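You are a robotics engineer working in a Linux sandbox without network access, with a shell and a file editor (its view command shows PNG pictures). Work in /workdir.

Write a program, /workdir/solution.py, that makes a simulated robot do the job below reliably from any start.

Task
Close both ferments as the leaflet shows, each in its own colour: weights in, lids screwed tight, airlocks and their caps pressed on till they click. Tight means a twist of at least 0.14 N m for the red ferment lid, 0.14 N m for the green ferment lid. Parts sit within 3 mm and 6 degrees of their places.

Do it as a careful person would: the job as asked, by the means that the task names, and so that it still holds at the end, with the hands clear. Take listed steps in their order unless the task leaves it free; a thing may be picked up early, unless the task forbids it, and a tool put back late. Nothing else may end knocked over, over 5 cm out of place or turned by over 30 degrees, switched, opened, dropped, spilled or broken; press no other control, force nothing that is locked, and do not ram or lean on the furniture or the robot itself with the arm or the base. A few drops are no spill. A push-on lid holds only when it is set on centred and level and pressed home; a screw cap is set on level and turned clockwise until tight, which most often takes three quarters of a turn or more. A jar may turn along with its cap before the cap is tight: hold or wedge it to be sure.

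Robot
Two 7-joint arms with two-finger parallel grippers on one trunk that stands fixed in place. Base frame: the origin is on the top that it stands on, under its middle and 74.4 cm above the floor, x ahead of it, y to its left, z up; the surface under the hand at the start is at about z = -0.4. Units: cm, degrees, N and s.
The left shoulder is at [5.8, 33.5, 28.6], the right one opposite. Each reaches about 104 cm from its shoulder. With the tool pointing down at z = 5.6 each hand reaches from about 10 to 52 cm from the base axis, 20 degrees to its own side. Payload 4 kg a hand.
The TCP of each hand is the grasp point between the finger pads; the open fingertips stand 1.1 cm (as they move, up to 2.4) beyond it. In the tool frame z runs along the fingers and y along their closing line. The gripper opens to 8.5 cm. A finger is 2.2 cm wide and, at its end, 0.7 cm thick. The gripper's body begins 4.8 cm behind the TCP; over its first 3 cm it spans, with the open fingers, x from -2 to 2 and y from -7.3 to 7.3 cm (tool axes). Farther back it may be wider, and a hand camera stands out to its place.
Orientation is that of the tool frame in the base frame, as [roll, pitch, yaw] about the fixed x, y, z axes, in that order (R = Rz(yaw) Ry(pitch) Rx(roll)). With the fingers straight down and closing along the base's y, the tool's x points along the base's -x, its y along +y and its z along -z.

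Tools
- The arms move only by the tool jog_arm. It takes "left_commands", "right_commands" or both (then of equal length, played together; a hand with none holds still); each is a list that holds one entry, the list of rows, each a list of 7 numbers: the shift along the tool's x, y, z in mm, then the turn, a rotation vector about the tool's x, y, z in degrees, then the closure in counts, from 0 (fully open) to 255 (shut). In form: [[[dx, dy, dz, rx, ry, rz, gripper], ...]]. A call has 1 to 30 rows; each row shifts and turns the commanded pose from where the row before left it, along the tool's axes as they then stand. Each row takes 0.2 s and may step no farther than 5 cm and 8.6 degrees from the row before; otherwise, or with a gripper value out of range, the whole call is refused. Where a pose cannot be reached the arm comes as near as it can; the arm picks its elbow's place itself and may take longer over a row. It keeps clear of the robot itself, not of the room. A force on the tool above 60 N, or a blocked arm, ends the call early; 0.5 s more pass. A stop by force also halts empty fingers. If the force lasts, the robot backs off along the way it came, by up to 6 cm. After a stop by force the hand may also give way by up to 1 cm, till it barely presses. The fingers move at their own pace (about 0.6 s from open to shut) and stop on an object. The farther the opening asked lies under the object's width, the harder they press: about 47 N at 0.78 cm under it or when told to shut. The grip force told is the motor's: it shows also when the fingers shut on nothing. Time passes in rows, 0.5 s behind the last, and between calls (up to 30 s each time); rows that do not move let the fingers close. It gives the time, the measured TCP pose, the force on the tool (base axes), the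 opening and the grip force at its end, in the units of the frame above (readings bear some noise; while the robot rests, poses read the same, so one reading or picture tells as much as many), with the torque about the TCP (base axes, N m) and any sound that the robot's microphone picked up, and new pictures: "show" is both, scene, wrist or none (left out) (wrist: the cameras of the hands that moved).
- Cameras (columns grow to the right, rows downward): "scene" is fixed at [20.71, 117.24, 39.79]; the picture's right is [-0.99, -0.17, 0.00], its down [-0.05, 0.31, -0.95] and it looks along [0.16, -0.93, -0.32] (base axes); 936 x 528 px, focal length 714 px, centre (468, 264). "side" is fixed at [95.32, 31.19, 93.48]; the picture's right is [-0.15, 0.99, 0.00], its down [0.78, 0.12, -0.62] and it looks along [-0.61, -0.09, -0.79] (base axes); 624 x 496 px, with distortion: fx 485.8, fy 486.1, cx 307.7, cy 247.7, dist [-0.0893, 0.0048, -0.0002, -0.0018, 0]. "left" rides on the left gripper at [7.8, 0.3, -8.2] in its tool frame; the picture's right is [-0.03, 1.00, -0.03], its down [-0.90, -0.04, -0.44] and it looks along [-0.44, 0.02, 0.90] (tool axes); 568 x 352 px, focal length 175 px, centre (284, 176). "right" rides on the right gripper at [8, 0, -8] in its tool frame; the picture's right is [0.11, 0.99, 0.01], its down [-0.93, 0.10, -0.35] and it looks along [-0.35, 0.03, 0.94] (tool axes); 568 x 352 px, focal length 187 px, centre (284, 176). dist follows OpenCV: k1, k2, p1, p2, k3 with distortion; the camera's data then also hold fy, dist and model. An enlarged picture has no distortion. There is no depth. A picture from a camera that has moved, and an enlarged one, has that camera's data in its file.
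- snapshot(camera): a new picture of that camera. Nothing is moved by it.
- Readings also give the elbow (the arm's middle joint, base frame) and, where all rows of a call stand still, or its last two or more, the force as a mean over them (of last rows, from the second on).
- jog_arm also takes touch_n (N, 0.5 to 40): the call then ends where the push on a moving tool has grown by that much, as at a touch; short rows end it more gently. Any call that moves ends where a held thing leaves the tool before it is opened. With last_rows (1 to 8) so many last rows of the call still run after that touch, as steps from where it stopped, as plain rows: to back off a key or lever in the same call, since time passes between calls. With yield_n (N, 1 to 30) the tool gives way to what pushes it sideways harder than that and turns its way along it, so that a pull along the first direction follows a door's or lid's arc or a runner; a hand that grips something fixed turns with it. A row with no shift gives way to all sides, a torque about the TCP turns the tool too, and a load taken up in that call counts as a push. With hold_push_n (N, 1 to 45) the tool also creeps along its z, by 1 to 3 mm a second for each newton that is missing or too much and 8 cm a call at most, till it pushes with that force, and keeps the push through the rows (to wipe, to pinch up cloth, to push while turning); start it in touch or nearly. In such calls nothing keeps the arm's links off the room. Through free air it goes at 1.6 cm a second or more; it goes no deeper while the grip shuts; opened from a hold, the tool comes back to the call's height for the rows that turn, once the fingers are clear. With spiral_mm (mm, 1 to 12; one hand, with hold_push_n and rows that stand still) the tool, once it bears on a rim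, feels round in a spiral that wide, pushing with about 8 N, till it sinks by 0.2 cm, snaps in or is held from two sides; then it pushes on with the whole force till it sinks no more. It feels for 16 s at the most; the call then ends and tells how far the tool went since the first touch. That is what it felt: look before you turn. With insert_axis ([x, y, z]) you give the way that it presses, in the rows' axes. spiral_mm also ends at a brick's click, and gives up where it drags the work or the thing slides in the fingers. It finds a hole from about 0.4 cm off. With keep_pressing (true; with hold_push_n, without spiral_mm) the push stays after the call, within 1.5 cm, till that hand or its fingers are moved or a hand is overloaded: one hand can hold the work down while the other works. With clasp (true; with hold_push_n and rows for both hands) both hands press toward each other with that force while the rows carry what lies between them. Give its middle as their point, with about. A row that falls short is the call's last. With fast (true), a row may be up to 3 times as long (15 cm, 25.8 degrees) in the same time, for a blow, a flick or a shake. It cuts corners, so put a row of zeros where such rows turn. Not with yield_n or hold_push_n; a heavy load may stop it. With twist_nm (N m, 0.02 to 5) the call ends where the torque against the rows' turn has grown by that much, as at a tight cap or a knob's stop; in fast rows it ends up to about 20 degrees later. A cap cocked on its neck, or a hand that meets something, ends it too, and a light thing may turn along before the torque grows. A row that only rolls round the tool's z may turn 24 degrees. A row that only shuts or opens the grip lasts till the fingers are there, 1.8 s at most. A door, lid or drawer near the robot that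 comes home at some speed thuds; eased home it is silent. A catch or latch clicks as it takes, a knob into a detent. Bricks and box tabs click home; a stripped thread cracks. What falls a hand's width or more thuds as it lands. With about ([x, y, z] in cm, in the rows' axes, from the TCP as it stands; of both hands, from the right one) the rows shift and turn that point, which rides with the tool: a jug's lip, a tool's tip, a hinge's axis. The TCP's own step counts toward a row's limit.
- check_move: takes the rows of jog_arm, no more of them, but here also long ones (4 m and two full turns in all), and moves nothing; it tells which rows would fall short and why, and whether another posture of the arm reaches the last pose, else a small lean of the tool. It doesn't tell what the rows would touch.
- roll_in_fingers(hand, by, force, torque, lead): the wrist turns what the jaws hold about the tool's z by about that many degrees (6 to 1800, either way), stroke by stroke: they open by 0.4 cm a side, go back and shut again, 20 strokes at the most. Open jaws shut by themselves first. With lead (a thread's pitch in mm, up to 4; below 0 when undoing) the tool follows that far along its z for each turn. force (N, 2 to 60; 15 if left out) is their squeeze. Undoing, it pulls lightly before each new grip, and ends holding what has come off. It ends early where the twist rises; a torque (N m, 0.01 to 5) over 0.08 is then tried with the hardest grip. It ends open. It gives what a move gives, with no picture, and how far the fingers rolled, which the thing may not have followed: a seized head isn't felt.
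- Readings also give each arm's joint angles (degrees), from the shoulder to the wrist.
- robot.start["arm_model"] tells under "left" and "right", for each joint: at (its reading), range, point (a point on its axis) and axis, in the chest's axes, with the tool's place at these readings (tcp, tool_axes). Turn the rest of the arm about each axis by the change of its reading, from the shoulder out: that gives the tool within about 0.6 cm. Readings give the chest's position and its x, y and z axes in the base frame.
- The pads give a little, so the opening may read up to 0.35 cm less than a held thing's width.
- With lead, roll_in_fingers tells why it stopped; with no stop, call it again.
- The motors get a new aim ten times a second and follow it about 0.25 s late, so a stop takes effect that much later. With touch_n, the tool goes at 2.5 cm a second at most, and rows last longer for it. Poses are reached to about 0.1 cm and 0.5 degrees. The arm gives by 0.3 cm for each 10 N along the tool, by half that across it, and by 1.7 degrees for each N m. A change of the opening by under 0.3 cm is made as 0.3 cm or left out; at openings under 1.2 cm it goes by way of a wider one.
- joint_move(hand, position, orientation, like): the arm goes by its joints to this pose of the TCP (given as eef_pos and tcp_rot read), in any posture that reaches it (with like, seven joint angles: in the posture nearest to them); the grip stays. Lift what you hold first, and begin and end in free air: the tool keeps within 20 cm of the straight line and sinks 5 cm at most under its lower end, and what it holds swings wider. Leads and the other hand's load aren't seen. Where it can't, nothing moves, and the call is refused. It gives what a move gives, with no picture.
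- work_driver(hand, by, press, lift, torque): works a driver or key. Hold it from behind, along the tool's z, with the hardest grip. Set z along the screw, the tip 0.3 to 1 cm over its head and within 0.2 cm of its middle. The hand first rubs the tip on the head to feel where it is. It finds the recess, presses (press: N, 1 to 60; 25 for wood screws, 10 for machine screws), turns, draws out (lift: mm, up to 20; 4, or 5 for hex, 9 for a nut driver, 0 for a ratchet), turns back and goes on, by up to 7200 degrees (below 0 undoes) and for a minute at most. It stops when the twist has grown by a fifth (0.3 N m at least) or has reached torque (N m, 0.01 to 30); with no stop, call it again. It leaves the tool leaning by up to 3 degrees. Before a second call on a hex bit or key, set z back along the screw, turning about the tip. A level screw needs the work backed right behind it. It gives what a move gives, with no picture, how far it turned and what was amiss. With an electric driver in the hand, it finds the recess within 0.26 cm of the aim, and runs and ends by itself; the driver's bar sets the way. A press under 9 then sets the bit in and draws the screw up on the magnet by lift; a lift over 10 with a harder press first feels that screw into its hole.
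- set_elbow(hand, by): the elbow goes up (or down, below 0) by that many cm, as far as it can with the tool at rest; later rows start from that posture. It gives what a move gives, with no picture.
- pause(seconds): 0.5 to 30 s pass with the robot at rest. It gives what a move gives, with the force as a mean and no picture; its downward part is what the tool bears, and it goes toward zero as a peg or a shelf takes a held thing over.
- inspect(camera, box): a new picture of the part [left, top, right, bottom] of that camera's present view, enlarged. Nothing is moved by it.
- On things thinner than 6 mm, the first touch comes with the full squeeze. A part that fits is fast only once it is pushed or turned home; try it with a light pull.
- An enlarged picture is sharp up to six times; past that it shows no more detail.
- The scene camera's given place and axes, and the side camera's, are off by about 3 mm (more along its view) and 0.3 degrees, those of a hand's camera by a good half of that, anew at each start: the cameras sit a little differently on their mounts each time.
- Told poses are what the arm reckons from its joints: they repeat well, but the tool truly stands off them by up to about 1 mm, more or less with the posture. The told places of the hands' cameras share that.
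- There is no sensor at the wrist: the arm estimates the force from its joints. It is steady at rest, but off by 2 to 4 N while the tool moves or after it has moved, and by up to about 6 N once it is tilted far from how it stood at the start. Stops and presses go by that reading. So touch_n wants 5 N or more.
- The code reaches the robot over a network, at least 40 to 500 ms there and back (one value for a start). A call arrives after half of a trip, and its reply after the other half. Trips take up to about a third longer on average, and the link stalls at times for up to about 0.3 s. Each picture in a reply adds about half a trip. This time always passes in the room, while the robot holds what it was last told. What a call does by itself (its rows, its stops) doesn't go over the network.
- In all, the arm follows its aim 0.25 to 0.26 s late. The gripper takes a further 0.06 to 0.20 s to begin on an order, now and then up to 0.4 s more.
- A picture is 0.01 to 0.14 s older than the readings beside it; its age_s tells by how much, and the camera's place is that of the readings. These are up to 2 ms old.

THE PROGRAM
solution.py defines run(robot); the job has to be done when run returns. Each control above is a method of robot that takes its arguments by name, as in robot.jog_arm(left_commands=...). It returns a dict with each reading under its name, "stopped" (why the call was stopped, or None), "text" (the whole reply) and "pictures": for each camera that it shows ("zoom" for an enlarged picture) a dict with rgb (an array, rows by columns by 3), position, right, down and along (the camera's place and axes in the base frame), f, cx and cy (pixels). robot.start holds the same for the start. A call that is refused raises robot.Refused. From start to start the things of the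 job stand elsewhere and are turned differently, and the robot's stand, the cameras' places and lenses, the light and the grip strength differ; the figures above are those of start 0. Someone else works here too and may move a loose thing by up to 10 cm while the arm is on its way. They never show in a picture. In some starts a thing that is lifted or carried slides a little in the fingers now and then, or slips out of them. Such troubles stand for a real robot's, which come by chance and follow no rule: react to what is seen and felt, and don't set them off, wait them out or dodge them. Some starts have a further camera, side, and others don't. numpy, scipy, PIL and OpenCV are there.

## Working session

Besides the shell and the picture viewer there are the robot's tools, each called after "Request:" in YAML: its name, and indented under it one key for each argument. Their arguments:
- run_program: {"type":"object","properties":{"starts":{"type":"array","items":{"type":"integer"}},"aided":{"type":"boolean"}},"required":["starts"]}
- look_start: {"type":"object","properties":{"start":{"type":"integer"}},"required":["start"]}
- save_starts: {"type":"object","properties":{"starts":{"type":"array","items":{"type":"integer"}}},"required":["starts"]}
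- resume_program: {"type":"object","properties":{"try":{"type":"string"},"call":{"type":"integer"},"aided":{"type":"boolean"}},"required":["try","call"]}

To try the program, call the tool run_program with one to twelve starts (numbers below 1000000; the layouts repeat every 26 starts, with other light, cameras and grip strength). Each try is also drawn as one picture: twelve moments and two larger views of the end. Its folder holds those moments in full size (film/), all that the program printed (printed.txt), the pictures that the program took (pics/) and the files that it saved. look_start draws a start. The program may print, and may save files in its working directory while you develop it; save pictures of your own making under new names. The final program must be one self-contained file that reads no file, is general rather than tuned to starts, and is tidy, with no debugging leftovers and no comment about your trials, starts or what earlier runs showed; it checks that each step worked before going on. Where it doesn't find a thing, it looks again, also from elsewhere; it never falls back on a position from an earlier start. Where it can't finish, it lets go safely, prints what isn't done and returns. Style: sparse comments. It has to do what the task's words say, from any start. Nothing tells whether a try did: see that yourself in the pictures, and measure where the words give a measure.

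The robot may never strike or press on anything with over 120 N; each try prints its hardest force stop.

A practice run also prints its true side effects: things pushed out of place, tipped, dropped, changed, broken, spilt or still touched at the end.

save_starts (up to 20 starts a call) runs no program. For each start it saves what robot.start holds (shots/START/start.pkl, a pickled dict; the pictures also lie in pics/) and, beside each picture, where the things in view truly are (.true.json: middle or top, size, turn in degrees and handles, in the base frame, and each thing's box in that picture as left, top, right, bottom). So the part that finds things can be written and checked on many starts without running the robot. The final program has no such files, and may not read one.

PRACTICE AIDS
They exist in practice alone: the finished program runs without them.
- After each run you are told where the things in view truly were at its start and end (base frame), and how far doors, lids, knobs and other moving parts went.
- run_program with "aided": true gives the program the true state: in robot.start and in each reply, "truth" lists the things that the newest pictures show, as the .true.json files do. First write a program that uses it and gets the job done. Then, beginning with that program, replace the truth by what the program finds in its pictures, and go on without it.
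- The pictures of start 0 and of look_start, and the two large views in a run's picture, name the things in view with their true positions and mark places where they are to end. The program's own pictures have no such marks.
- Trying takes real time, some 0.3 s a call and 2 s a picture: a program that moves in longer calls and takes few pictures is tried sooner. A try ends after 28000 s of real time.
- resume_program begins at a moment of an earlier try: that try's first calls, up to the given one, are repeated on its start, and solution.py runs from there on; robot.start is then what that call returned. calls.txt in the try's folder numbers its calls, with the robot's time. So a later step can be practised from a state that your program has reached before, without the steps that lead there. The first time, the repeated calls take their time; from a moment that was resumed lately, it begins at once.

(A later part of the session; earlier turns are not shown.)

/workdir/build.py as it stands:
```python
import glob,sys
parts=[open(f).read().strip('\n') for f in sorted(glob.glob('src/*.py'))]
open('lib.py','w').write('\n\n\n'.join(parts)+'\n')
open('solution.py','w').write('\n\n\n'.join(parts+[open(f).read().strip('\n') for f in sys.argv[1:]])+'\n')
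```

Request:
run_program:
  starts: [20,21,22,23,24,25]

```text
start 20: the program ran to its end; ended at 881 s after 594 calls; force stops 0; side effects: none; picture: runs/025_start20/film.png
truly, at the start (base frame, cm): ferment stand middle [23.9, -14.9, 1.3], turned -119.0 degrees; chilli jar middle [36.4, 14.9, 6.6], turned -19.0 degrees; pickle weight middle [20.0, 13.7, 2.3], turned 148.0 degrees; airlock bell middle [30.8, 25.5, 2.8], turned 160.0 degrees; gherkin jar middle [29.4, -57.8, 6.6], turned -98.0 degrees; pickle weight middle [17.2, -38.8, 2.3], turned -145.0 degrees; airlock bell middle [28.9, -37.6, 2.8], turned -139.0 degrees; red ferment lid middle [23.3, 21.7, 1.9], turned -92.0 degrees; red airlock middle [29.7, 30.5, 2.5], turned -102.0 degrees; red airlock cap middle [22.6, 29.7, 1.5], turned 161.0 degrees; green ferment lid middle [20.6, -48.8, 1.9], turned -92.0 degrees; green airlock middle [26.9, -41.9, 2.5], turned -23.0 degrees; green airlock cap middle [33.5, -39.2, 1.5], turned 145.0 degrees; butter muslin middle [52.5, -13.0, 2.8], its own corners [[39.4, -11.0, 3.6], [48.6, -20.7, 0.1], [53.8, -24.5, 1.6], [52.3, -12.4, 6.2]], 28% lying open; ferment leaflet middle [53.9, 21.0, 12.9], turned -94.0 degrees; enamel tray middle [50.6, -16.4, 0.9], turned -88.0 degrees
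truly, at the end (base frame, cm): ferment stand middle [23.9, -14.9, 1.3], turned -119.0 degrees; chilli jar middle [26.7, -10.1, 6.9], turned -23.0 degrees; pickle weight middle [26.5, -10.0, 10.4], turned 116.0 degrees; airlock bell middle [26.7, -10.2, 17.3], turned 152.0 degrees; gherkin jar middle [21.4, -19.8, 6.9], turned -87.0 degrees; pickle weight middle [21.3, -19.9, 10.4], turned 30.0 degrees; airlock bell middle [21.3, -19.8, 17.3], turned -135.0 degrees; red ferment lid middle [26.7, -10.1, 12.4], turned 161.0 degrees; red airlock middle [26.7, -10.1, 16.4], turned 83.0 degrees; red airlock cap middle [26.7, -10.1, 20.5], turned -164.0 degrees; green ferment lid middle [21.4, -19.8, 12.4], turned -110.0 degrees; green airlock middle [21.4, -19.8, 16.4], turned -37.0 degrees; green airlock cap middle [21.4, -19.8, 20.5], turned -139.0 degrees; address label middle [19.6, -101.3, 7.2], turned -92.0 degrees
Both ferments are closed.

start 21: the program ran to its end; ended at 922 s after 632 calls; force stops 0; side effects: none; picture: runs/025_start21/film.png
truly, at the start (base frame, cm): ferment stand middle [25.8, -13.5, 1.1], turned -98.0 degrees; chilli jar middle [28.1, 17.3, 6.4], turned 79.0 degrees; pickle weight middle [35.9, 32.8, 2.0], turned -176.0 degrees; airlock bell middle [42.7, 25.4, 0.4], turned 90.0 degrees; gherkin jar middle [33.0, -54.9, 6.4], turned -105.0 degrees; pickle weight middle [23.9, -53.7, 2.0], turned -99.0 degrees; airlock bell middle [35.7, -38.4, 2.5], turned -99.0 degrees; red ferment lid middle [31.4, 26.1, 1.6], turned -132.0 degrees; red airlock middle [18.4, 22.3, 1.0], turned -72.0 degrees; red airlock cap middle [27.9, 36.7, 1.3], turned -23.0 degrees; green ferment lid middle [25.3, -44.9, 1.6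], turned -99.0 degrees; green airlock middle [41.6, -37.7, 1.9], turned 23.0 degrees; green airlock cap middle [30.3, -34.1, 1.3], turned 7.0 degrees; enamel tray middle [55.1, -13.5, 0.7], turned -81.0 degrees; butter muslin middle [56.6, -10.0, 2.6], its own corners [[43.3, -9.6, 3.3], [53.6, -18.1, -0.1], [59.1, -21.2, 1.5], [56.3, -9.4, 6.0]], 28% lying open; ferment leaflet middle [58.8, 27.9, 12.7], turned -88.0 degrees
truly, at the end (base frame, cm): ferment stand middle [25.9, -13.5, 1.1], turned -98.0 degrees; chilli jar middle [26.8, -7.9, 6.7], turned 75.0 degrees; pickle weight middle [26.9, -7.9, 10.1], turned 105.0 degrees; airlock bell middle [26.8, -8.0, 17.1], turned -66.0 degrees; gherkin jar middle [25.2, -18.9, 6.7], turned -24.0 degrees; pickle weight middle [25.3, -19.2, 10.1], turned -41.0 degrees; airlock bell middle [25.2, -19.0, 17.1], turned -42.0 degrees; red ferment lid middle [26.8, -7.9, 12.2], turned 103.0 degrees; red airlock middle [26.8, -7.9, 16.2], turned -123.0 degrees; red airlock cap middle [26.8, -7.9, 20.2], turned -61.0 degrees; green ferment lid middle [25.2, -18.9, 12.2], turned -150.0 degrees; green airlock middle [25.2, -18.9, 16.2], turned -53.0 degrees; green airlock cap middle [25.2, -18.9, 20.2], turned -31.0 degrees; address label middle [23.4, -95.5, 6.9], turned -92.0 degrees; fruit leather box middle [14.3, -91.7, 1.7], turned -91.0 degrees; label feeder middle [26.0, -95.6, 3.2], turned -92.0 degrees
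Setback: the green ferment's weight has moved.
Both ferments are closed.

start 22: the program ran to its end; ended at 1336 s after 728 calls; force stops 2, the hardest at 74 N; side effects: none; picture: runs/025_start22/film.png
truly, at the start (base frame, cm): ferment stand middle [17.8, -11.1, 1.0], turned -107.0 degrees; chilli jar middle [35.7, 15.5, 6.3], turned 52.0 degrees; pickle weight middle [23.9, 19.0, 1.9], turned -173.0 degrees; airlock bell middle [33.9, 40.2, 2.4], turned 155.0 degrees; gherkin jar middle [24.5, -50.7, 6.3], turned -111.0 degrees; pickle weight middle [15.6, -48.6, 1.9], turned -105.0 degrees; airlock bell middle [28.9, -31.2, 2.4], turned 74.0 degrees; red ferment lid middle [31.3, 30.2, 1.5], turned -34.0 degrees; red airlock middle [41.5, 32.3, 2.1], turned -82.0 degrees; red airlock cap middle [30.0, 37.5, 1.2], turned -103.0 degrees; green ferment lid middle [17.9, -39.9, 1.5], turned -105.0 degrees; green airlock middle [26.8, -42.4, 4.8], turned -105.0 degrees; green airlock cap middle [20.1, -31.7, 1.2], turned -91.0 degrees; ferment leaflet middle [60.1, 21.1, 12.6], turned -97.0 degrees; chilli board middle [31.8, 29.2, 0.5], turned -104.0 degrees; butter muslin middle [56.2, -12.7, 2.5], its own corners [[43.2, -10.3, 3.2], [52.2, -20.3, -0.3], [57.2, -24.2, 1.3], [56.1, -12.1, 5.9]], 28% lying open
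truly, at the end (base frame, cm): ferment stand middle [17.9, -11.1, 1.0], turned -106.0 degrees; chilli jar middle [19.6, -5.8, 6.6], turned 52.0 degrees; pickle weight middle [19.6, -5.8, 10.0], turned -173.0 degrees; airlock bell middle [14.0, 44.3, 1.5], turned 119.0 degrees; gherkin jar middle [16.7, -16.5, 6.6], turned -128.0 degrees; pickle weight middle [16.6, -16.4, 10.0], turned -18.0 degrees; airlock bell middle [16.7, -16.6, 16.9], turned 66.0 degrees; red ferment lid middle [19.6, -5.8, 12.0], turned -127.0 degrees; red airlock middle [19.6, -5.8, 16.1], turned 113.0 degrees; red airlock cap middle [14.0, 41.0, 1.2], turned -77.0 degrees; green ferment lid middle [16.7, -16.5, 12.0], turned 44.0 degrees; green airlock middle [16.7, -16.5, 16.1], turned -106.0 degrees; green airlock cap middle [16.7, -16.5, 20.1], turned -17.0 degrees; address label middle [8.4, -92.3, 6.8], turned -99.0 degrees; label feeder middle [11.0, -92.7, 3.1], turned -99.0 degrees
Setback: the right hand was stopped on its way: stopped in row 4 (right hand): the force on the tool passed its limit at 64 N (the readings are from after the stop); the commanded pose is now the measured one.
Setback: out of reach for the left hand.
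Setback: out of reach for the left hand.
Setback: out of reach for the left hand.
Setback: out of reach for the left hand.
Setback: out of reach for the left hand.
Setback: out of reach for the left hand.
Setback: out of reach for the left hand.
Setback: out of reach for the left hand.
Not done: red ferment's bell, red ferment's cap.

start 23: the program ran to its end; ended at 740 s after 439 calls; force stops 0; side effects: none; picture: runs/025_start23/film.png
truly, at the start (base frame, cm): ferment stand middle [18.6, 17.7, 0.8], turned -71.0 degrees; chilli jar middle [19.8, 52.1, 6.1], turned 6.0 degrees; pickle weight middle [8.4, 52.6, 1.8], turned -167.0 degrees; airlock bell middle [12.5, 58.6, 2.3], turned 33.0 degrees; gherkin jar middle [37.4, -14.5, 6.1], turned -83.0 degrees; pickle weight middle [28.5, -16.9, 1.8], turned -77.0 degrees; airlock bell middle [40.8, -4.6, 1.1], turned 128.0 degrees; red ferment lid middle [10.4, 65.9, 1.4], turned 170.0 degrees; red airlock middle [20.1, 65.9, 2.0], turned -17.0 degrees; red airlock cap middle [15.9, 74.7, 1.0], turned -21.0 degrees; green ferment lid middle [26.4, -8.2, 1.4], turned -77.0 degrees; green airlock middle [35.4, -6.1, 4.6], turned -77.0 degrees; green airlock cap middle [23.3, 0.3, 1.0], turned 62.0 degrees; gherkin board middle [30.9, -7.6, 0.4], turned -77.0 degrees; chilli board middle [13.2, 62.0, 0.4], turned -74.0 degrees; blue t-shirt middle [60.2, 3.4, 2.5], its own corners (two of the hem, then the upper outer ends) [[54.9, -1.8, -0.7], [57.1, 5.6, 0.6], [67.8, 5.4, -0.7], [52.0, 4.5, -0.7]], the middle of its top edge [64.2, 12.4, -0.6], 20% lying open
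truly, at the end (base frame, cm): ferment stand middle [18.6, 17.7, 0.8], turned -71.0 degrees; chilli jar middle [17.2, 23.2, 6.4], turned -80.0 degrees; pickle weight middle [8.4, 52.6, 1.8], turned -167.0 degrees; airlock bell middle [12.5, 58.6, 2.3], turned 33.0 degrees; gherkin jar middle [20.9, 12.6, 6.4], turned -104.0 degrees; pickle weight middle [20.8, 12.6, 9.9], turned -102.0 degrees; airlock bell middle [20.8, 12.6, 16.8], turned 109.0 degrees; red ferment lid middle [10.4, 65.9, 1.4], turned 170.0 degrees; red airlock middle [20.1, 65.5, 2.0], turned -94.0 degrees; red airlock cap middle [15.9, 74.7, 1.0], turned -21.0 degrees; green ferment lid middle [20.9, 12.6, 11.9], turned 139.0 degrees; green airlock middle [20.9, 12.6, 15.9], turned -63.0 degrees; green airlock cap middle [20.9, 12.6, 20.0], turned 66.0 degrees; little honey jar middle [18.0, -70.3, 2.6], turned -69.0 degrees; ferment leaflet middle [39.6, 70.5, 12.4], turned -77.0 degrees; mint tea caddy middle [28.1, -67.4, 2.7], turned -87.0 degrees
Setback: no way to take the red ferment's weight.
Setback: no way to take the red ferment's weight.
Setback: no way to take the red ferment's weight.
Setback: no way to take the red ferment's weight.
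Setback: no way to take the red ferment's weight.
Setback: no way to take the red ferment's weight.
Setback: no way to take the red ferment's weight.
Setback: no way to take the red ferment's weight.
Not done: red ferment's weight, red ferment's lid, red ferment's airlock, red ferment's bell, red ferment's cap.

start 24: the program ran to its end; ended at 1235 s after 726 calls; force stops 0; side effects: none; picture: runs/025_start24/film.png
truly, at the start (base frame, cm): ferment stand middle [22.3, -6.8, 1.2], turned -88.0 degrees; chilli jar middle [33.2, 13.8, 2.5], turned -171.0 degrees; pickle weight middle [20.8, 23.2, 2.2], turned 55.0 degrees; airlock bell middle [33.0, 34.9, 0.6], turned -76.0 degrees; gherkin jar middle [37.5, -43.5, 6.5], turned -89.0 degrees; pickle weight middle [28.4, -44.9, 2.2], turned -83.0 degrees; airlock bell middle [42.6, -27.9, 0.6], turned -86.0 degrees; red ferment lid middle [27.2, 43.6, 1.8], turned -147.0 degrees; red airlock middle [12.8, 21.9, 1.3], turned 118.0 degrees; red airlock cap middle [16.4, 44.3, 1.4], turned 53.0 degrees; green ferment lid middle [27.2, -36.0, 1.8], turned -83.0 degrees; green airlock middle [36.3, -34.8, 5.0], turned -83.0 degrees; green airlock cap middle [27.0, -26.7, 1.4], turned -20.0 degrees; blue t-shirt middle [66.3, -29.5, 2.7], its own corners (two of the hem, then the upper outer ends) [[73.4, -25.4, -0.3], [68.1, -26.2, -0.3], [58.3, -24.2, -0.3], [73.2, -35.3, -0.3]], the middle of its top edge [58.9, -31.4, -0.1], 20% lying open; enamel tray middle [54.5, 0.6, 0.8], turned -73.0 degrees; butter muslin middle [55.5, 4.3, 2.8], its own corners [[42.2, 2.9, 3.5], [53.6, -4.2, 0.0], [59.5, -6.4, 1.7], [55.1, 4.9, 6.1]], 28% lying open
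truly, at the end (base frame, cm): ferment stand middle [22.3, -6.7, 1.2], turned -88.0 degrees; chilli jar middle [22.5, -1.1, 6.8], turned -14.0 degrees; pickle weight middle [22.5, -1.1, 10.3], turned 52.0 degrees; airlock bell middle [22.5, -1.2, 17.2], turned 46.0 degrees; gherkin jar middle [22.6, -12.4, 6.8], turned 57.0 degrees; pickle weight middle [22.6, -12.4, 10.3], turned 47.0 degrees; airlock bell middle [22.5, -12.3, 17.2], turned 0.0 degrees; red ferment lid middle [22.5, -1.1, 12.3], turned -15.0 degrees; red airlock middle [22.5, -1.1, 16.4], turned 92.0 degrees; red airlock cap middle [22.5, -1.1, 20.4], turned -20.0 degrees; green ferment lid middle [22.6, -12.4, 12.3], turned 32.0 degrees; green airlock middle [22.6, -12.4, 16.4], turned -68.0 degrees; green airlock cap middle [22.6, -12.4, 20.4], turned -33.0 degrees; little jam jar middle [11.5, -85.9, 3.0], turned -75.0 degrees; address label middle [34.9, -87.9, 7.1], turned -83.0 degrees; fruit leather box middle [20.9, -87.5, 1.8], turned -35.0 degrees
Setback: out of reach for the right hand.
Both ferments are closed.

start 25: the program ran to its end; ended at 1112 s after 739 calls; force stops 0; side effects: none; picture: runs/025_start25/film.png
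truly, at the start (base frame, cm): ferment stand middle [22.1, -4.3, 1.2], turned -71.0 degrees; chilli jar middle [29.5, 17.8, 6.5], turned 34.0 degrees; pickle weight middle [19.5, 19.8, 2.1], turned 93.0 degrees; airlock bell middle [26.6, 41.2, 2.6], turned 142.0 degrees; gherkin jar middle [29.0, -49.6, 6.5], turned -94.0 degrees; pickle weight middle [19.8, -50.2, 2.1], turned -88.0 degrees; airlock bell middle [28.9, -31.8, 2.6], turned -124.0 degrees; red ferment lid middle [32.3, 27.0, 1.7], turned -88.0 degrees; red airlock middle [31.1, 35.9, 2.3], turned -58.0 degrees; red airlock cap middle [24.7, 38.3, 1.4], turned 33.0 degrees; green ferment lid middle [19.5, -41.2, 1.7], turned -88.0 degrees; green airlock middle [28.7, -40.9, 5.0], turned -88.0 degrees; green airlock cap middle [21.4, -29.7, 1.4], turned 129.0 degrees; ferment leaflet middle [51.9, 34.1, 12.8], turned -91.0 degrees; chilli board middle [24.2, 29.7, 0.7], turned -88.0 degrees; butter muslin middle [53.6, -5.8, 2.7], its own corners [[42.8, 2.0, 3.4], [46.6, -10.9, -0.1], [49.5, -16.5, 1.5], [53.7, -5.1, 6.1]], 28% lying open
truly, at the end (base frame, cm): ferment stand middle [22.1, -4.3, 1.2], turned -71.0 degrees; chilli jar middle [20.4, 1.2, 6.8], turned 45.0 degrees; pickle weight middle [20.3, 1.2, 10.2], turned 89.0 degrees; airlock bell middle [20.5, 1.1, 17.1], turned 81.0 degrees; gherkin jar middle [24.3, -9.4, 6.8], turned -35.0 degrees; pickle weight middle [24.4, -9.5, 10.2], turned -4.0 degrees; airlock bell middle [24.5, -9.2, 17.1], turned -105.0 degrees; red ferment lid middle [20.4, 1.2, 12.2], turned 109.0 degrees; red airlock middle [20.4, 1.2, 16.3], turned 40.0 degrees; red airlock cap middle [20.4, 1.2, 20.3], turned -65.0 degrees; green ferment lid middle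 [24.3, -9.4, 12.2], turned -163.0 degrees; green airlock middle [24.3, -9.4, 16.3], turned -54.0 degrees; green airlock cap middle [24.3, -9.4, 20.3], turned 160.0 degrees; address label middle [20.0, -91.7, 7.0], turned -90.0 degrees; label feeder middle [22.6, -91.7, 3.3], turned -90.0 degrees; fruit leather box middle [7.5, -85.7, 1.3], turned -86.0 degrees
Setback: the green ferment's weight slipped out.
Both ferments are closed.
```

View /workdir/runs/025_start22/film.png

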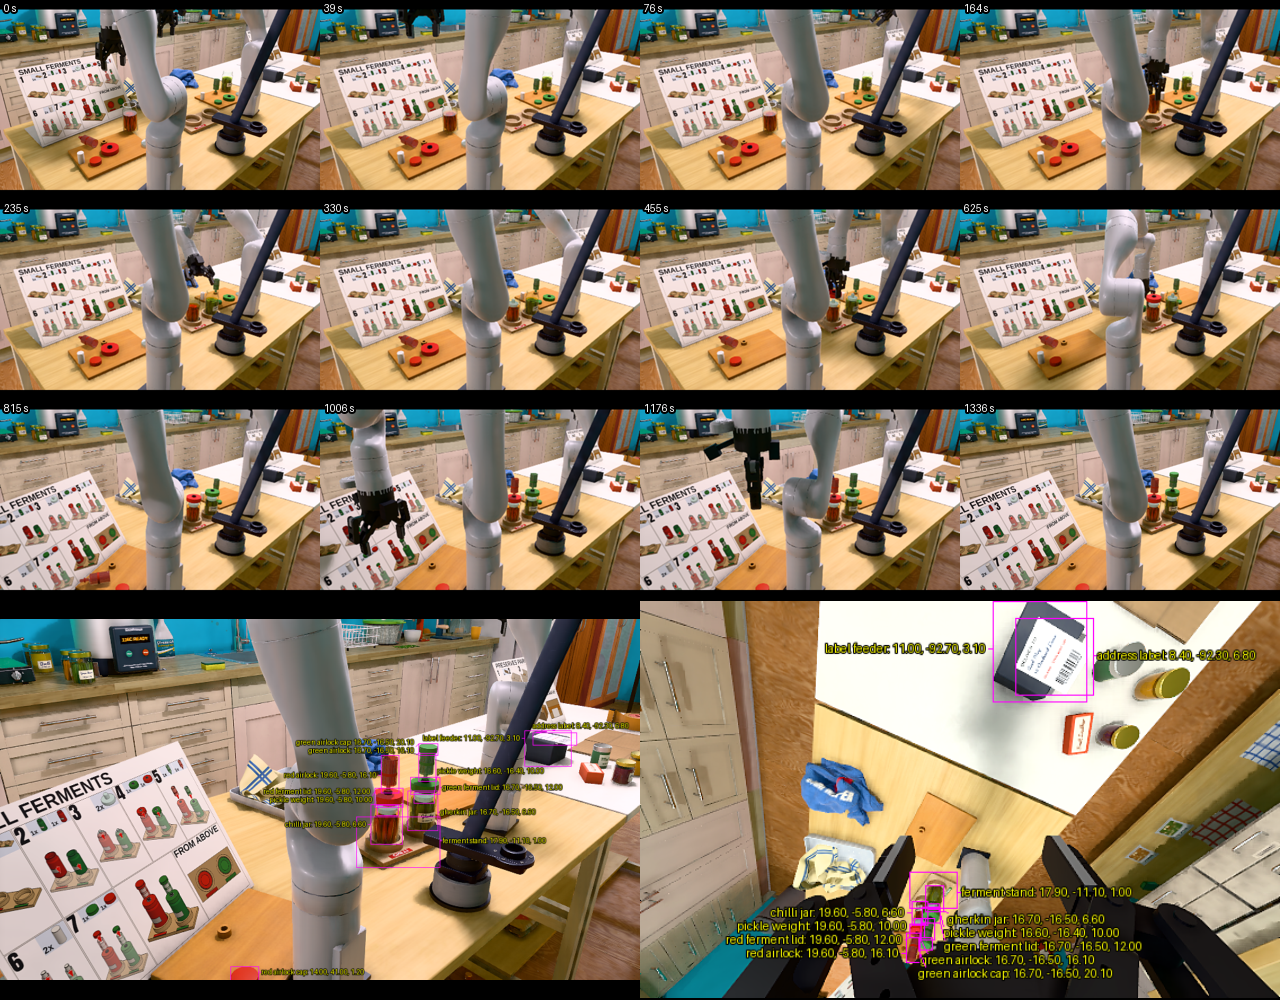

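View /workdir/runs/025_start23/film.png

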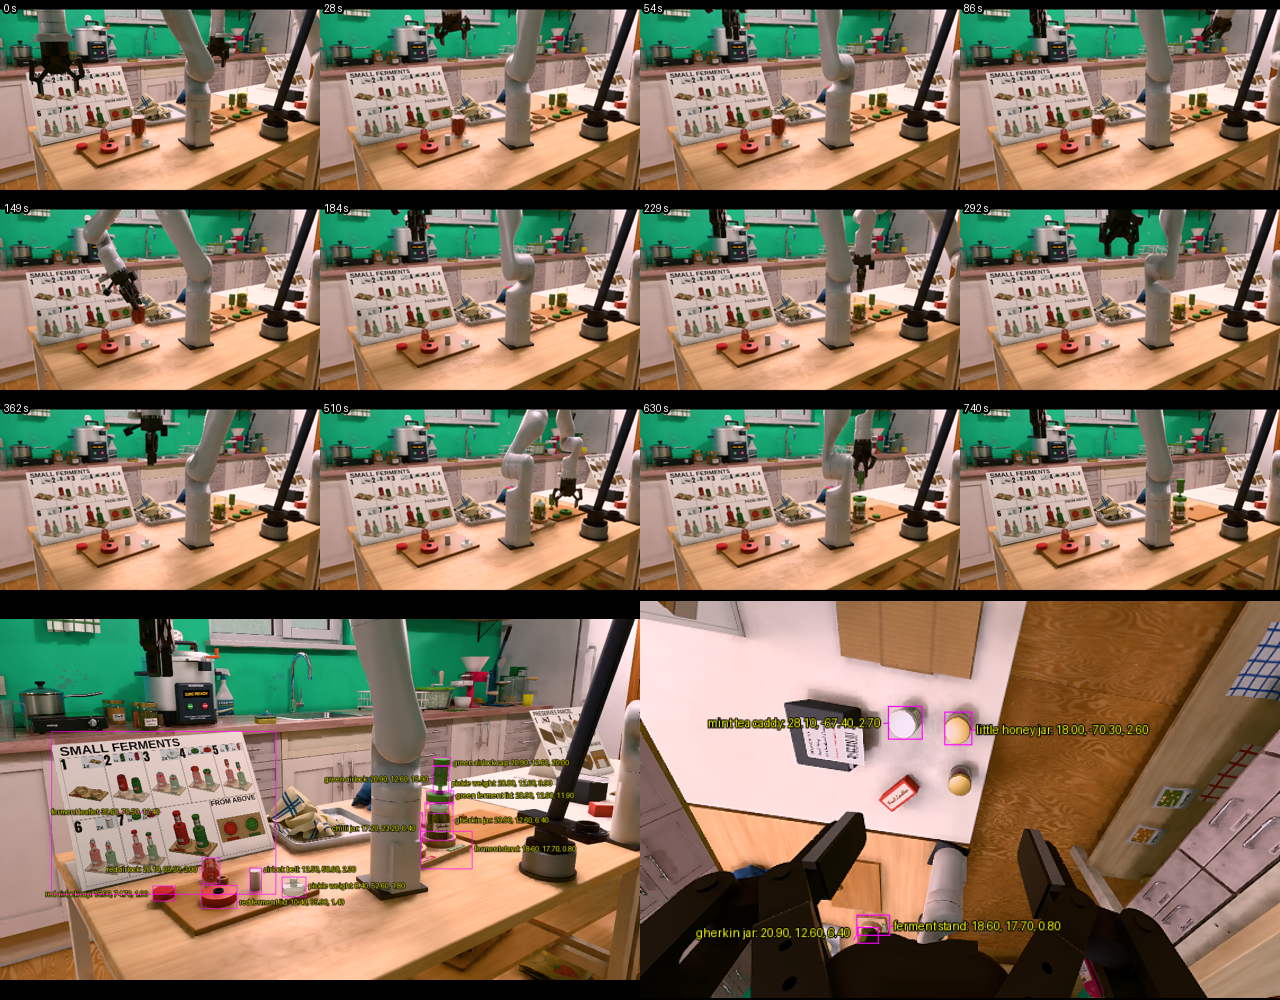

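```bash
cd /workdir && ls runs/025_start22 && grep -n -i "stop\|joint_move\|refus" runs/025_start22/calls.txt | cut -c1-260 | head -60; cat dev/debug.py dev/logx.py dev/rec.py dev/e8.py
```

```text
calls.txt
film
film.png
pics
printed.txt
solution.py
33:33 46.8 s joint_move
45:45 63.9 s joint_move
73:73 93.6 s joint_move
85:85 138.6 s joint_move
117:117 190.1 s joint_move
146:146 241.4 s joint_move
150:150 249.4 s joint_move
185:185 305.6 s joint_move
207:207 349.3 s joint_move
238:238 399.1 s joint_move
243:243 409.5 s joint_move
245:245 416.5 s joint_move
261:261 446.6 s joint_move
314:314 550.1 s joint_move
330:330 582.2 s joint_move
338:338 601.1 s joint_move
341:341 610.2 s joint_move
396:396 718.1 s joint_move
398:398 726.4 s joint_move
402:402 737.1 s joint_move
407:407 750.1 s joint_move
412:412 764.5 s joint_move
454:454 818.5 s joint_move
479:479 850.5 s joint_move
530:530 965.5 s joint_move
545:545 998.0 s joint_move
559:559 1026.8 s joint_move
565:565 1036.3 s joint_move
572:572 1053.9 s joint_move
578:578 1063.2 s joint_move
585:585 1080.9 s joint_move
591:591 1090.2 s joint_move
598:598 1107.7 s joint_move
604:604 1117.1 s joint_move
611:611 1134.0 s joint_move
617:617 1143.3 s joint_move
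624:624 1160.8 s joint_move
630:630 1170.7 s joint_move
637:637 1187.3 s joint_move
647:647 1204.9 s joint_move
727:727 1334.0 s joint_move
import os, traceback
cv2.setNumThreads(1)
_J = {'fits': []}
def _name(p): return {'jar': {'red': 'chilli jar', 'green': 'gherkin jar'}[p.ferment], 'weight': 'pickle weight', 'bell': 'airlock bell', 'lid': p.ferment + ' ferment lid', 'airlock': p.ferment + ' airlock', 'cap': p.ferment + ' airlock cap'}[p.kind]
def _true(p, pose=None):
    pose = pose or p.pose; ts = _J['robot'].truth.get(_name(p))
    return min(ts, key=lambda t: norm(pose.at(p.shape.height / 2) - t['centre'])) if ts and pose else None
def _err(p, pose=None):
    pose = pose or p.pose; t = _true(p, pose)
    if pose is None: return 'NONE'
    m = pose.at(p.shape.height / 2)
    with np.printoptions(precision=2, suppress=True):
        return f'at {m} tilt {angle(pose.axis, UP):.1f}' + (f" err {m - t['centre']} true tilt {t['tilt']}" if t else '')
_refine = refine
def refine(shape, pose, views, *a, **k):
    f = _refine(shape, pose, views, *a, **k); _J.setdefault('fits', []).append((shape, f, views)); del _J['fits'][:-6]; return f
def _crop(v, shape, pose, size=300):
    P, px, n, l = v.trace(shape, pose); lo, hi = px.min(0), px.max(0); c = (lo + hi) / 2; h = (hi - lo).max() * .62; k = size / 2 / h
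    im = cv2.warpAffine(np.clip(v.rgb, 0, 255).astype(np.uint8)[..., ::-1].copy(), np.c_[np.eye(2) * k, size / 2 - k * c], (size, size), flags=cv2.INTER_CUBIC)
    for q in px[(l > 0) & v.shows(P)]: cv2.circle(im, tuple(int(round(x * 16)) for x in (q - c) * k + size / 2), 16, (255, 0, 0), -1, cv2.LINE_AA, 4)
    return im
def _draw(tag, pose=None):
    shape, f, views = _J['fits'][-1]; views = _J.pop('views', views); os.makedirs('dbg', exist_ok=True); n = _J['robot'].n
    h = _J.get('hand'); name = [k for k, s in SHAPES.items() if s is shape]
    with open('fits.pkl', 'ab') as o: pickle.dump(dict(tag=tag, n=n, shape=name and name[0], pose=_plain(pose or f.pose), prior=_plain(_J.pop('prior', None)), tool=h and _plain(h.pose), match=f.match, part=str(_J.get('part')), truth=dict(_J['robot'].truth),
        views=[dict(rgb=cv2.imencode('.png', np.uint8(np.clip(v.rgb, 0, 255)))[1], clear=cv2.imencode('.png', v.clear)[1], position=v.eye, right=v.axes[0], down=v.axes[1], along=v.axes[2], f=v.f, cx=v.centre[0] + .5, cy=v.centre[1] + .5) for v in views]), o)
    for i, v in enumerate(views):
        im = _crop(v, shape, pose or f.pose)
        for c, w in (((0, 0, 0), 3), ((255, 255, 255), 1)): cv2.putText(im, f'{n} {tag}', (2, 14), 0, .5, c, w)
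        cv2.imwrite(f'dbg/{n:04d}_{tag}_{i}.png', im)
def _ms(n): return 'm ' + ' '.join(f'{f.match:.2f}' for _, f, _ in _J['fits'][-n:])
def _hook(cls, name, after=None, before=None):
    f = getattr(cls, name)
    def g(self, *a, **k):
        if before: before(self, *a, **k)
        try: r = f(self, *a, **k)
        except Setback as e:
            if after and name in ('jog', 'check_carrier', 'check_load'): after(self, 'EXC', *a, **k)
            raise
        if after: after(self, r, *a, **k)
        return r
    setattr(cls, name, g)
def _t(): return f"[{_J['robot'].n} {_J['job'].readings['clock']:.0f}s]"
def _jog(h, r, steps, **k):
    ex = [x for x in h.readings['text'].split('\n') if not x.startswith(('left_', 'right_', 'chest', 'clock')) and 'joints allow' not in x and x.strip()]
    if k or r or ex or not np.any(steps): print('      ', _t(), h.side[0], len(steps), {a: b for a, b in k.items() if a != 'insert_axis'} or '', h.pose.p, 'F', h.read('contact_force'), 'Mz', float(h.read('moment')[2]), 'w', h.width, float(h.read('gripper_force')), 'j7', int(h.read('joint angles')[6]), ex or '', *(['short', float(_J['job'].shortfall(h))] if h.part and k else []))
_hook(Hand, 'jog', _jog)
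_hook(Hand, 'swing_to', before=lambda h, g, q: h.pose.near(g, .1, 1) or print('   SWING', _t(), h.pose.p, g.p, q, h.read('joint angles')))
_hook(Hand, 'calibrate', lambda h, r: print('calib', h.side, h.correction.p, _ms(1)))
def _sv(j, r):
    print(_t(), 'survey table', j.world.table, 'stand', j.world.stand.p, len(j.world.boards))
    for p in j.world.parts.values():
        t = _true(p)
        if not t or norm(p.middle - t['centre']) > .5 or abs(angle(p.pose.axis, UP) - t['tilt']) > 6: print('  ', p, _err(p))
_hook(Job, 'survey', _sv)
def _cf(j, r, p, views): print('   confirm', _t(), r, _J.pop('tr', ''), _ms(3), _err(p), _J.pop('open', '')); _J['views'] = views; _draw('loc-' + p.kind, p.pose if r else None)
_hook(Job, 'confirm', _cf, lambda *a: _J.update(fits=[], tr=[]))
_hook(Job, 'tell_ends', lambda j, r, h, p: print('   ends', _t(), _err(p), _J.pop('tr', '')), lambda *a: _J.update(tr=[]))
_track = track
def track(*a, **k):
    f = _track(*a, **k); _J['tr'] = (_J.get('tr', []) + [round(float(f.match), 2)])[-2:]; return f
_hook(Job, 'hunt', lambda j, r, p: print('   HUNT', _t(), p, _err(p)))
def _sk(w, f, p, views, area=None):
    if len(views) > 4: return
    f = f.pose and f
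    print('   seek', f and (_err(p, f.pose), round(float(f.match), 2)), [(t['centre'], t['tilt']) for t in _J['robot'].truth.get(_name(p), [])])
    _J['fits'].append((p.shape, f or Fit(p.pose, 0), views)); _J.update(part=p, prior=p.pose); _draw('seek-' + p.kind)
_hook(World, 'seek', _sk)
def _cl(j, r, h): d = _J['held'].inverse() @ h.held; print('   load', _t(), r or '', _ms(3), 'moved', h.held.p - _J['held'].p, angle(d.axis, UP), _err(h.part, h.load)); _draw('held-' + h.part.kind, h.load)
_hook(Job, 'check_load', _cl, lambda j, h: _J.update(held=h.held, hand=h, prior=h.load))
_realign = realign
def realign(shape, pose, views, loose):
    f = _realign(shape, pose, views, loose); _J['fits'].append((shape, f, views)); return f
def _cc(j, r, h, p, hover): c = j.world.carrier(p); print('   carrier', _t(), r or '', _ms(2), 'moved', j.world.seat(p).p - _J['seat'].p, _err(c) if c else ''); _draw('for-' + p.kind)
_hook(Job, 'check_carrier', _cc, lambda j, h, p, hv: _J.update(seat=j.world.seat(p)))
def _ap(j, k, p): print('   pick', _t(), k.hand.side, 'cost', k.cost, 'lean', angle(k.grasp.held.axis, -UP), 'tooltilt', angle(k.tool.axis, -UP), 'open', k.opening, 'STAGE' if k.rest else '', k.hand.read('joint angles').round())
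_hook(Job, 'approach', _ap)
_hook(Job, 'take', lambda j, k, p: print('   taken', _ms(1)))
def _ft(j, r, p):
    c = j.world.carrier(p); t = _true(p); u = _true(c) if c else None
    if t and (u or not c):
        base = np.array(u['centre']) - c.shape.height / 2 * UP if c else j.world.ring(p.ferment).p
        print('   DONE', _t(), 'true foot on carrier', np.array(t['centre']) - p.shape.height / 2 * UP - base, 'tilt', t['tilt'], 'yaw', t['yaw'], u and u['yaw'])
_hook(Job, 'fit', _ft, lambda j, p: (print(_t(), f'{time.time() - _J["t0"]:.0f}r', '==', p), _save(j), _J.update(part=p)))
def _save(j):
    import gzip
    with gzip.open(f"state_{_J['robot'].n}.pkl", 'wb', 1) as f: pickle.dump(_plain({'world': j.world, 'hands': j.hands, 'readings': {k: v for k, v in j.readings.items() if k != 'pictures'}}), f)
def _plain(o):
    if isinstance(o, (list, tuple)): return type(o)(map(_plain, o))
    if isinstance(o, dict): return {k: _plain(v) for k, v in o.items()}
    if isinstance(o, np.ndarray) and o.size > 1e6: return np.float16(np.minimum(o, 7))
    if type(o).__name__ in globals() and hasattr(o, '__dict__'): return {'__cls': type(o).__name__, **{k: _plain(v) for k, v in vars(o).items() if k not in ('robot', 'readings', 'other')}}
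    return o
def _rich(o):
    if isinstance(o, (list, tuple)): return type(o)(map(_rich, o))
    if isinstance(o, np.ndarray) and o.dtype == np.float16: return np.float32(o)
    if isinstance(o, dict):
        d = {k: _rich(v) for k, v in o.items()}
        if '__cls' not in d: return d
        r = object.__new__(globals()[d.pop('__cls')]); vars(r).update({'bumps': [], **d} if 'false_places' in d else d); return r
    return o
def _restore(robot, fn):
    import gzip
    d = _rich(pickle.load(gzip.open(fn))); first = pickle.load(open(os.path.dirname(fn) + '/first.pkl', 'rb'))
    now, robot.start = robot.start, first; j = Job(robot); j.readings.update(d['readings']); j.readings.update(now); j.world = d['world']
    for h, g in zip(j.hands, d['hands']): vars(h).update(vars(g))
    j.lost = False; j.surveys = 1; robot.n = int(fn.split('_')[-1][:-4]); return j
_open = openness
def openness(s, p, vs):
    r = _open(s, p, vs); _J['open'] = f'open {r:.2f} ' + _ms(2)
    if abs(p.axis[2]) < .5: print('   end', _J.pop('open')); _draw('end', p)
    return r
def _cs(j, r, h, p): print('   seated', _t(), r, _ms(1), p.pose.p - j.world.seat(p).p); _draw('in-' + p.kind)
_hook(Job, 'is_seated', _cs)
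def _tg(j, r, h, p): print('   tight', _t(), np.array(r), 'turned', (_J['rel'] - _rel(j, p) - 200) % 360 + 200 if _true(p) else '')
def _rel(j, p): return _true(p) and _true(p)['yaw'] - _true(j.world.carrier(p))['yaw']
_hook(Job, 'tighten', _tg, lambda j, h, p: _true(p) and print('   wound', (_J['rel'] - _rel(j, p) - 200) % 360 + 200))
_hook(Job, 'screw_on', None, lambda j, h, t: _J.update(rel=_rel(j, h.part)))
def run(robot):
    _J['t0'] = time.time(); _J['robot'] = robot if hasattr(type(robot), 'replay') else Rec(robot); _J['job'] = _restore(_J['robot'], RESUME) if 'RESUME' in globals() else Job(_J['robot']); pickle.dump(_J['robot'].start, open('first.pkl', 'wb'))
    try: _J['job'].run()
    except (Exception, SystemExit): print('CRASH', traceback.format_exc().replace('\n', '\n>'))
    print(_t(), 'END', time.time() - _J['t0'])
import pickle, time, sys
_lf = open('log.txt', 'a')
def print(*a, **k):
    with np.printoptions(precision=2, suppress=True, linewidth=200):
        _lf.write(' '.join(f'{x:.2f}' if isinstance(x, float) else str(x) for x in a) + '\n'); _lf.flush()
class Rec:
    def __init__(s, robot):
        s._r = robot; s.start = robot.start; s.Refused = robot.Refused; s._f = open('rec.pkl', 'wb'); s.n = 0; s.truth = {}; s._put('start', {}, robot.start)
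    def _put(s, name, kw, r):
        for t in r.get('truth', []): s.truth[t['name']] = [u for u in r['truth'] if u['name'] == t['name']]
        r = dict(r); r['pictures'] = {k: dict(c, rgb=cv2.imencode('.png', c['rgb'])[1]) for k, c in r.get('pictures', {}).items()}
        pickle.dump((name, kw, r), s._f); s._f.flush()
    def __getattr__(s, name):
        def call(**kw):
            s.n += 1
            try: r = getattr(s._r, name)(**kw)
            except s.Refused as e:
                s._put(name, kw, {'refused': str(e)}); print('REFUSED', name, e); raise
            s._put(name, kw, r); return r
        return call
RESUME='/workdir/runs/023_start3/state_475.pkl'
```

```bash
cd /workdir && sed -n 385,460p runs/025_start22/calls.txt | cut -c1-160 | awk '{printf "%s | ", $0} END {print ""}'; ls runs/025_start22/film; ls runs/025_start22/pics | sed -n 1,400p | grep png | awk '{printf "%s ", $0}'; cat mont.py; cat lg.sh sm.sh
```

```text
385 693.4 s jog_arm | 386 694.4 s jog_arm | 387 696.9 s jog_arm | 388 698.5 s jog_arm | 389 700.7 s jog_arm | 390 702.3 s jog_arm | 391 703.9 s jog_arm | 392 705.5 s jog_arm | 393 706.5 s jog_arm | 394 708.0 s jog_arm | 395 713.8 s jog_arm | 396 718.1 s joint_move | 397 723.0 s jog_arm | 398 726.4 s joint_move | 399 727.3 s jog_arm | 400 731.6 s jog_arm | 401 735.6 s jog_arm | 402 737.1 s joint_move | 403 738.7 s jog_arm | 404 739.8 s jog_arm | 405 741.6 s jog_arm | 406 746.3 s jog_arm | 407 750.1 s joint_move | 408 754.9 s jog_arm | 409 756.3 s jog_arm | 410 757.7 s jog_arm | 411 761.8 s jog_arm | 412 764.5 s joint_move | 413 765.5 s jog_arm | 414 765.9 s inspect | 415 769.5 s jog_arm | 416 769.8 s inspect | 417 773.0 s jog_arm | 418 773.3 s inspect | 419 778.7 s jog_arm | 420 780.5 s jog_arm | 421 780.9 s inspect | 422 781.3 s inspect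 | 423 781.7 s inspect | 424 782.2 s inspect | 425 784.0 s jog_arm | 426 784.3 s snapshot | 427 785.8 s jog_arm | 428 786.1 s snapshot | 429 788.0 s jog_arm | 430 788.4 s snapshot | 431 791.2 s jog_arm | 432 791.5 s inspect | 433 791.9 s inspect | 434 792.4 s inspect | 435 792.9 s inspect | 436 794.2 s jog_arm | 437 794.5 s snapshot | 438 796.0 s jog_arm | 439 796.4 s snapshot | 440 798.9 s jog_arm | 441 799.3 s snapshot | 442 802.0 s jog_arm | 443 802.3 s inspect | 444 802.8 s inspect | 445 803.2 s inspect | 446 803.9 s inspect | 447 805.7 s jog_arm | 448 806.0 s snapshot | 449 808.4 s jog_arm | 450 808.7 s snapshot | 451 810.6 s jog_arm | 452 811.0 s snapshot | 453 815.2 s jog_arm | 454 818.5 s joint_move | 455 819.5 s jog_arm | 456 823.3 s jog_arm | 457 823.6 s inspect | 458 824.1 s inspect | 459 824.5 s inspect | 460 825.0 s inspect | 
00_0s.png
01_39s.png
02_76s.png
03_164s.png
04_235s.png
05_330s.png
06_455s.png
07_625s.png
08_815s.png
09_1006s.png
10_1176s.png
11_1336s.png
000_left.png 000_right.png 000_scene.png 000_side.png 012_zoom.png 013_zoom.png 014_zoom.png 015_zoom.png 016_zoom.png 017_zoom.png 020_left.png 022_left.png 024_left.png 027_zoom.png 028_zoom.png 029_zoom.png 030_zoom.png 032_left.png 035_left.png 037_left.png 041_zoom.png 042_zoom.png 043_zoom.png 044_zoom.png 047_left.png 049_left.png 051_left.png 059_zoom.png 060_zoom.png 061_zoom.png 063_zoom.png 064_zoom.png 065_zoom.png 067_right.png 070_right.png 072_right.png 075_zoom.png 076_zoom.png 077_zoom.png 078_zoom.png 080_right.png 082_right.png 085_right.png 089_zoom.png 090_zoom.png 091_zoom.png 092_zoom.png 094_right.png 097_right.png 099_right.png 103_zoom.png 105_zoom.png 107_zoom.png 113_zoom.png 119_zoom.png 121_zoom.png 124_zoom.png 134_zoom.png 136_zoom.png 140_zoom.png 142_zoom.png 144_zoom.png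 147_zoom.png 152_zoom.png 158_zoom.png 160_zoom.png 163_zoom.png 174_zoom.png 178_zoom.png 180_zoom.png 182_zoom.png 187_zoom.png 193_zoom.png 195_zoom.png 197_zoom.png 210_zoom.png 213_zoom.png 216_zoom.png 218_zoom.png 224_zoom.png 228_zoom.png 242_zoom.png 244_zoom.png 249_zoom.png 255_zoom.png 257_zoom.png 259_zoom.png 274_zoom.png 276_zoom.png 285_zoom.png 287_zoom.png 293_zoom.png 299_zoom.png 301_zoom.png 303_zoom.png 357_zoom.png 359_zoom.png 365_zoom.png 369_zoom.png 386_zoom.png 388_zoom.png 392_zoom.png 398_zoom.png 400_zoom.png 402_zoom.png 461_zoom.png 463_zoom.png 466_zoom.png 469_zoom.png 470_zoom.png 471_zoom.png 472_zoom.png 474_left.png 476_left.png 478_left.png 480_zoom.png 481_zoom.png 482_zoom.png 483_zoom.png 485_left.png 487_left.png 489_left.png 491_zoom.png 492_zoom.png 493_zoom.png 494_zoom.png 496_left.png 498_left.png 500_left.png 506_zoom.png 507_zoom.png 508_zoom.png 509_zoom.png 511_right.png 513_right.png 515_right.png 517_zoom.png 518_zoom.png 519_zoom.png 520_zoom.png 522_right.png 524_right.png 526_right.png 529_zoom.png 530_zoom.png 531_zoom.png 532_zoom.png 534_right.png 536_right.png 539_right.png 542_zoom.png 544_zoom.png 550_zoom.png 556_zoom.png 558_zoom.png 560_zoom.png 569_zoom.png 571_zoom.png 576_zoom.png 583_zoom.png 585_zoom.png 587_zoom.png 600_zoom.png 606_zoom.png 608_zoom.png 610_zoom.png 613_zoom.png 619_zoom.png 621_zoom.png 623_zoom.png 626_zoom.png 633_zoom.png 635_zoom.png 637_zoom.png 640_zoom.png 646_zoom.png 648_zoom.png 650_zoom.png 653_zoom.png 660_zoom.png 662_zoom.png 664_zoom.png 667_zoom.png 673_zoom.png 675_zoom.png 677_zoom.png 680_zoom.png 686_zoom.png 688_zoom.png 691_zoom.png 694_zoom.png 699_zoom.png 701_zoom.png 707_zoom.png 712_zoom.png 714_zoom.png 716_zoom.png 730_zoom.png 732_zoom.png 734_zoom.png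 import sys
from PIL import Image
out,cols,w=sys.argv[1],int(sys.argv[2]),int(sys.argv[3]); fs=sys.argv[4:]
ims=[]
for f in fs:
    crop=None
    if ':' in f: f,c=f.split(':'); crop=tuple(map(int,c.split(',')))
    im=Image.open(f).convert('RGB')
    if crop: im=im.crop(crop)
    ims.append(im.resize((w,int(im.height*w/im.width)),Image.LANCZOS))
h=max(i.height for i in ims)
W=Image.new('RGB',(cols*w,h*((len(ims)+cols-1)//cols)))
for i,im in enumerate(ims): W.paste(im,(i%cols*w,i//cols*h))
W.save(out)
#!/bin/bash
# lg.sh rundir [width] [v]  (v: with jog lines)
cat runs/$1/log.txt | grep -v '^  File\|^    [a-z~^]\|^ *[~^]*$' | { [ -n "$3" ] && cat || grep -v '^       \[' ; } | sed "s/; the commanded pose.*got//; s/ ([a-z]* hand): the force on the tool changed by as much as was asked/ TOUCH/; s/ferment's //; s/{'touch_n': \([0-9]*\)}/t\1/; s/  */ /g" | cut -c1-${2:-220}
#!/bin/bash
# short view of runs
for d in runs/$1; do echo "#### $d"; ./lg.sh ${d#runs/} ${2:-190} | grep -v '^calib\|^ taken\|^ confirm.*True\|^ load \[[0-9 s]*\] m\|^ carrier \[[0-9 s]*\] m\|^ seated.*True\|^ DONE\|^ pick\|r ==\|^ wound\|^ end open'; grep -h 'out of reach\|heard: [^s]\|blocked\|above 60' $d/log.txt | cut -c8-300 | head -5; done
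```

```bash
cd /workdir && cp -r src src_v4 && python3 build.py dev/logx.py dev/rec.py dev/debug.py && python3 mont.py tmp/m.png 3 620 runs/025_start22/film/07_625s.png runs/025_start22/film/08_815s.png runs/025_start22/pics/000_side.png runs/025_start22/pics/461_zoom.png runs/025_start22/pics/463_zoom.png runs/025_start22/pics/466_zoom.png
```

```text
(no output)
```

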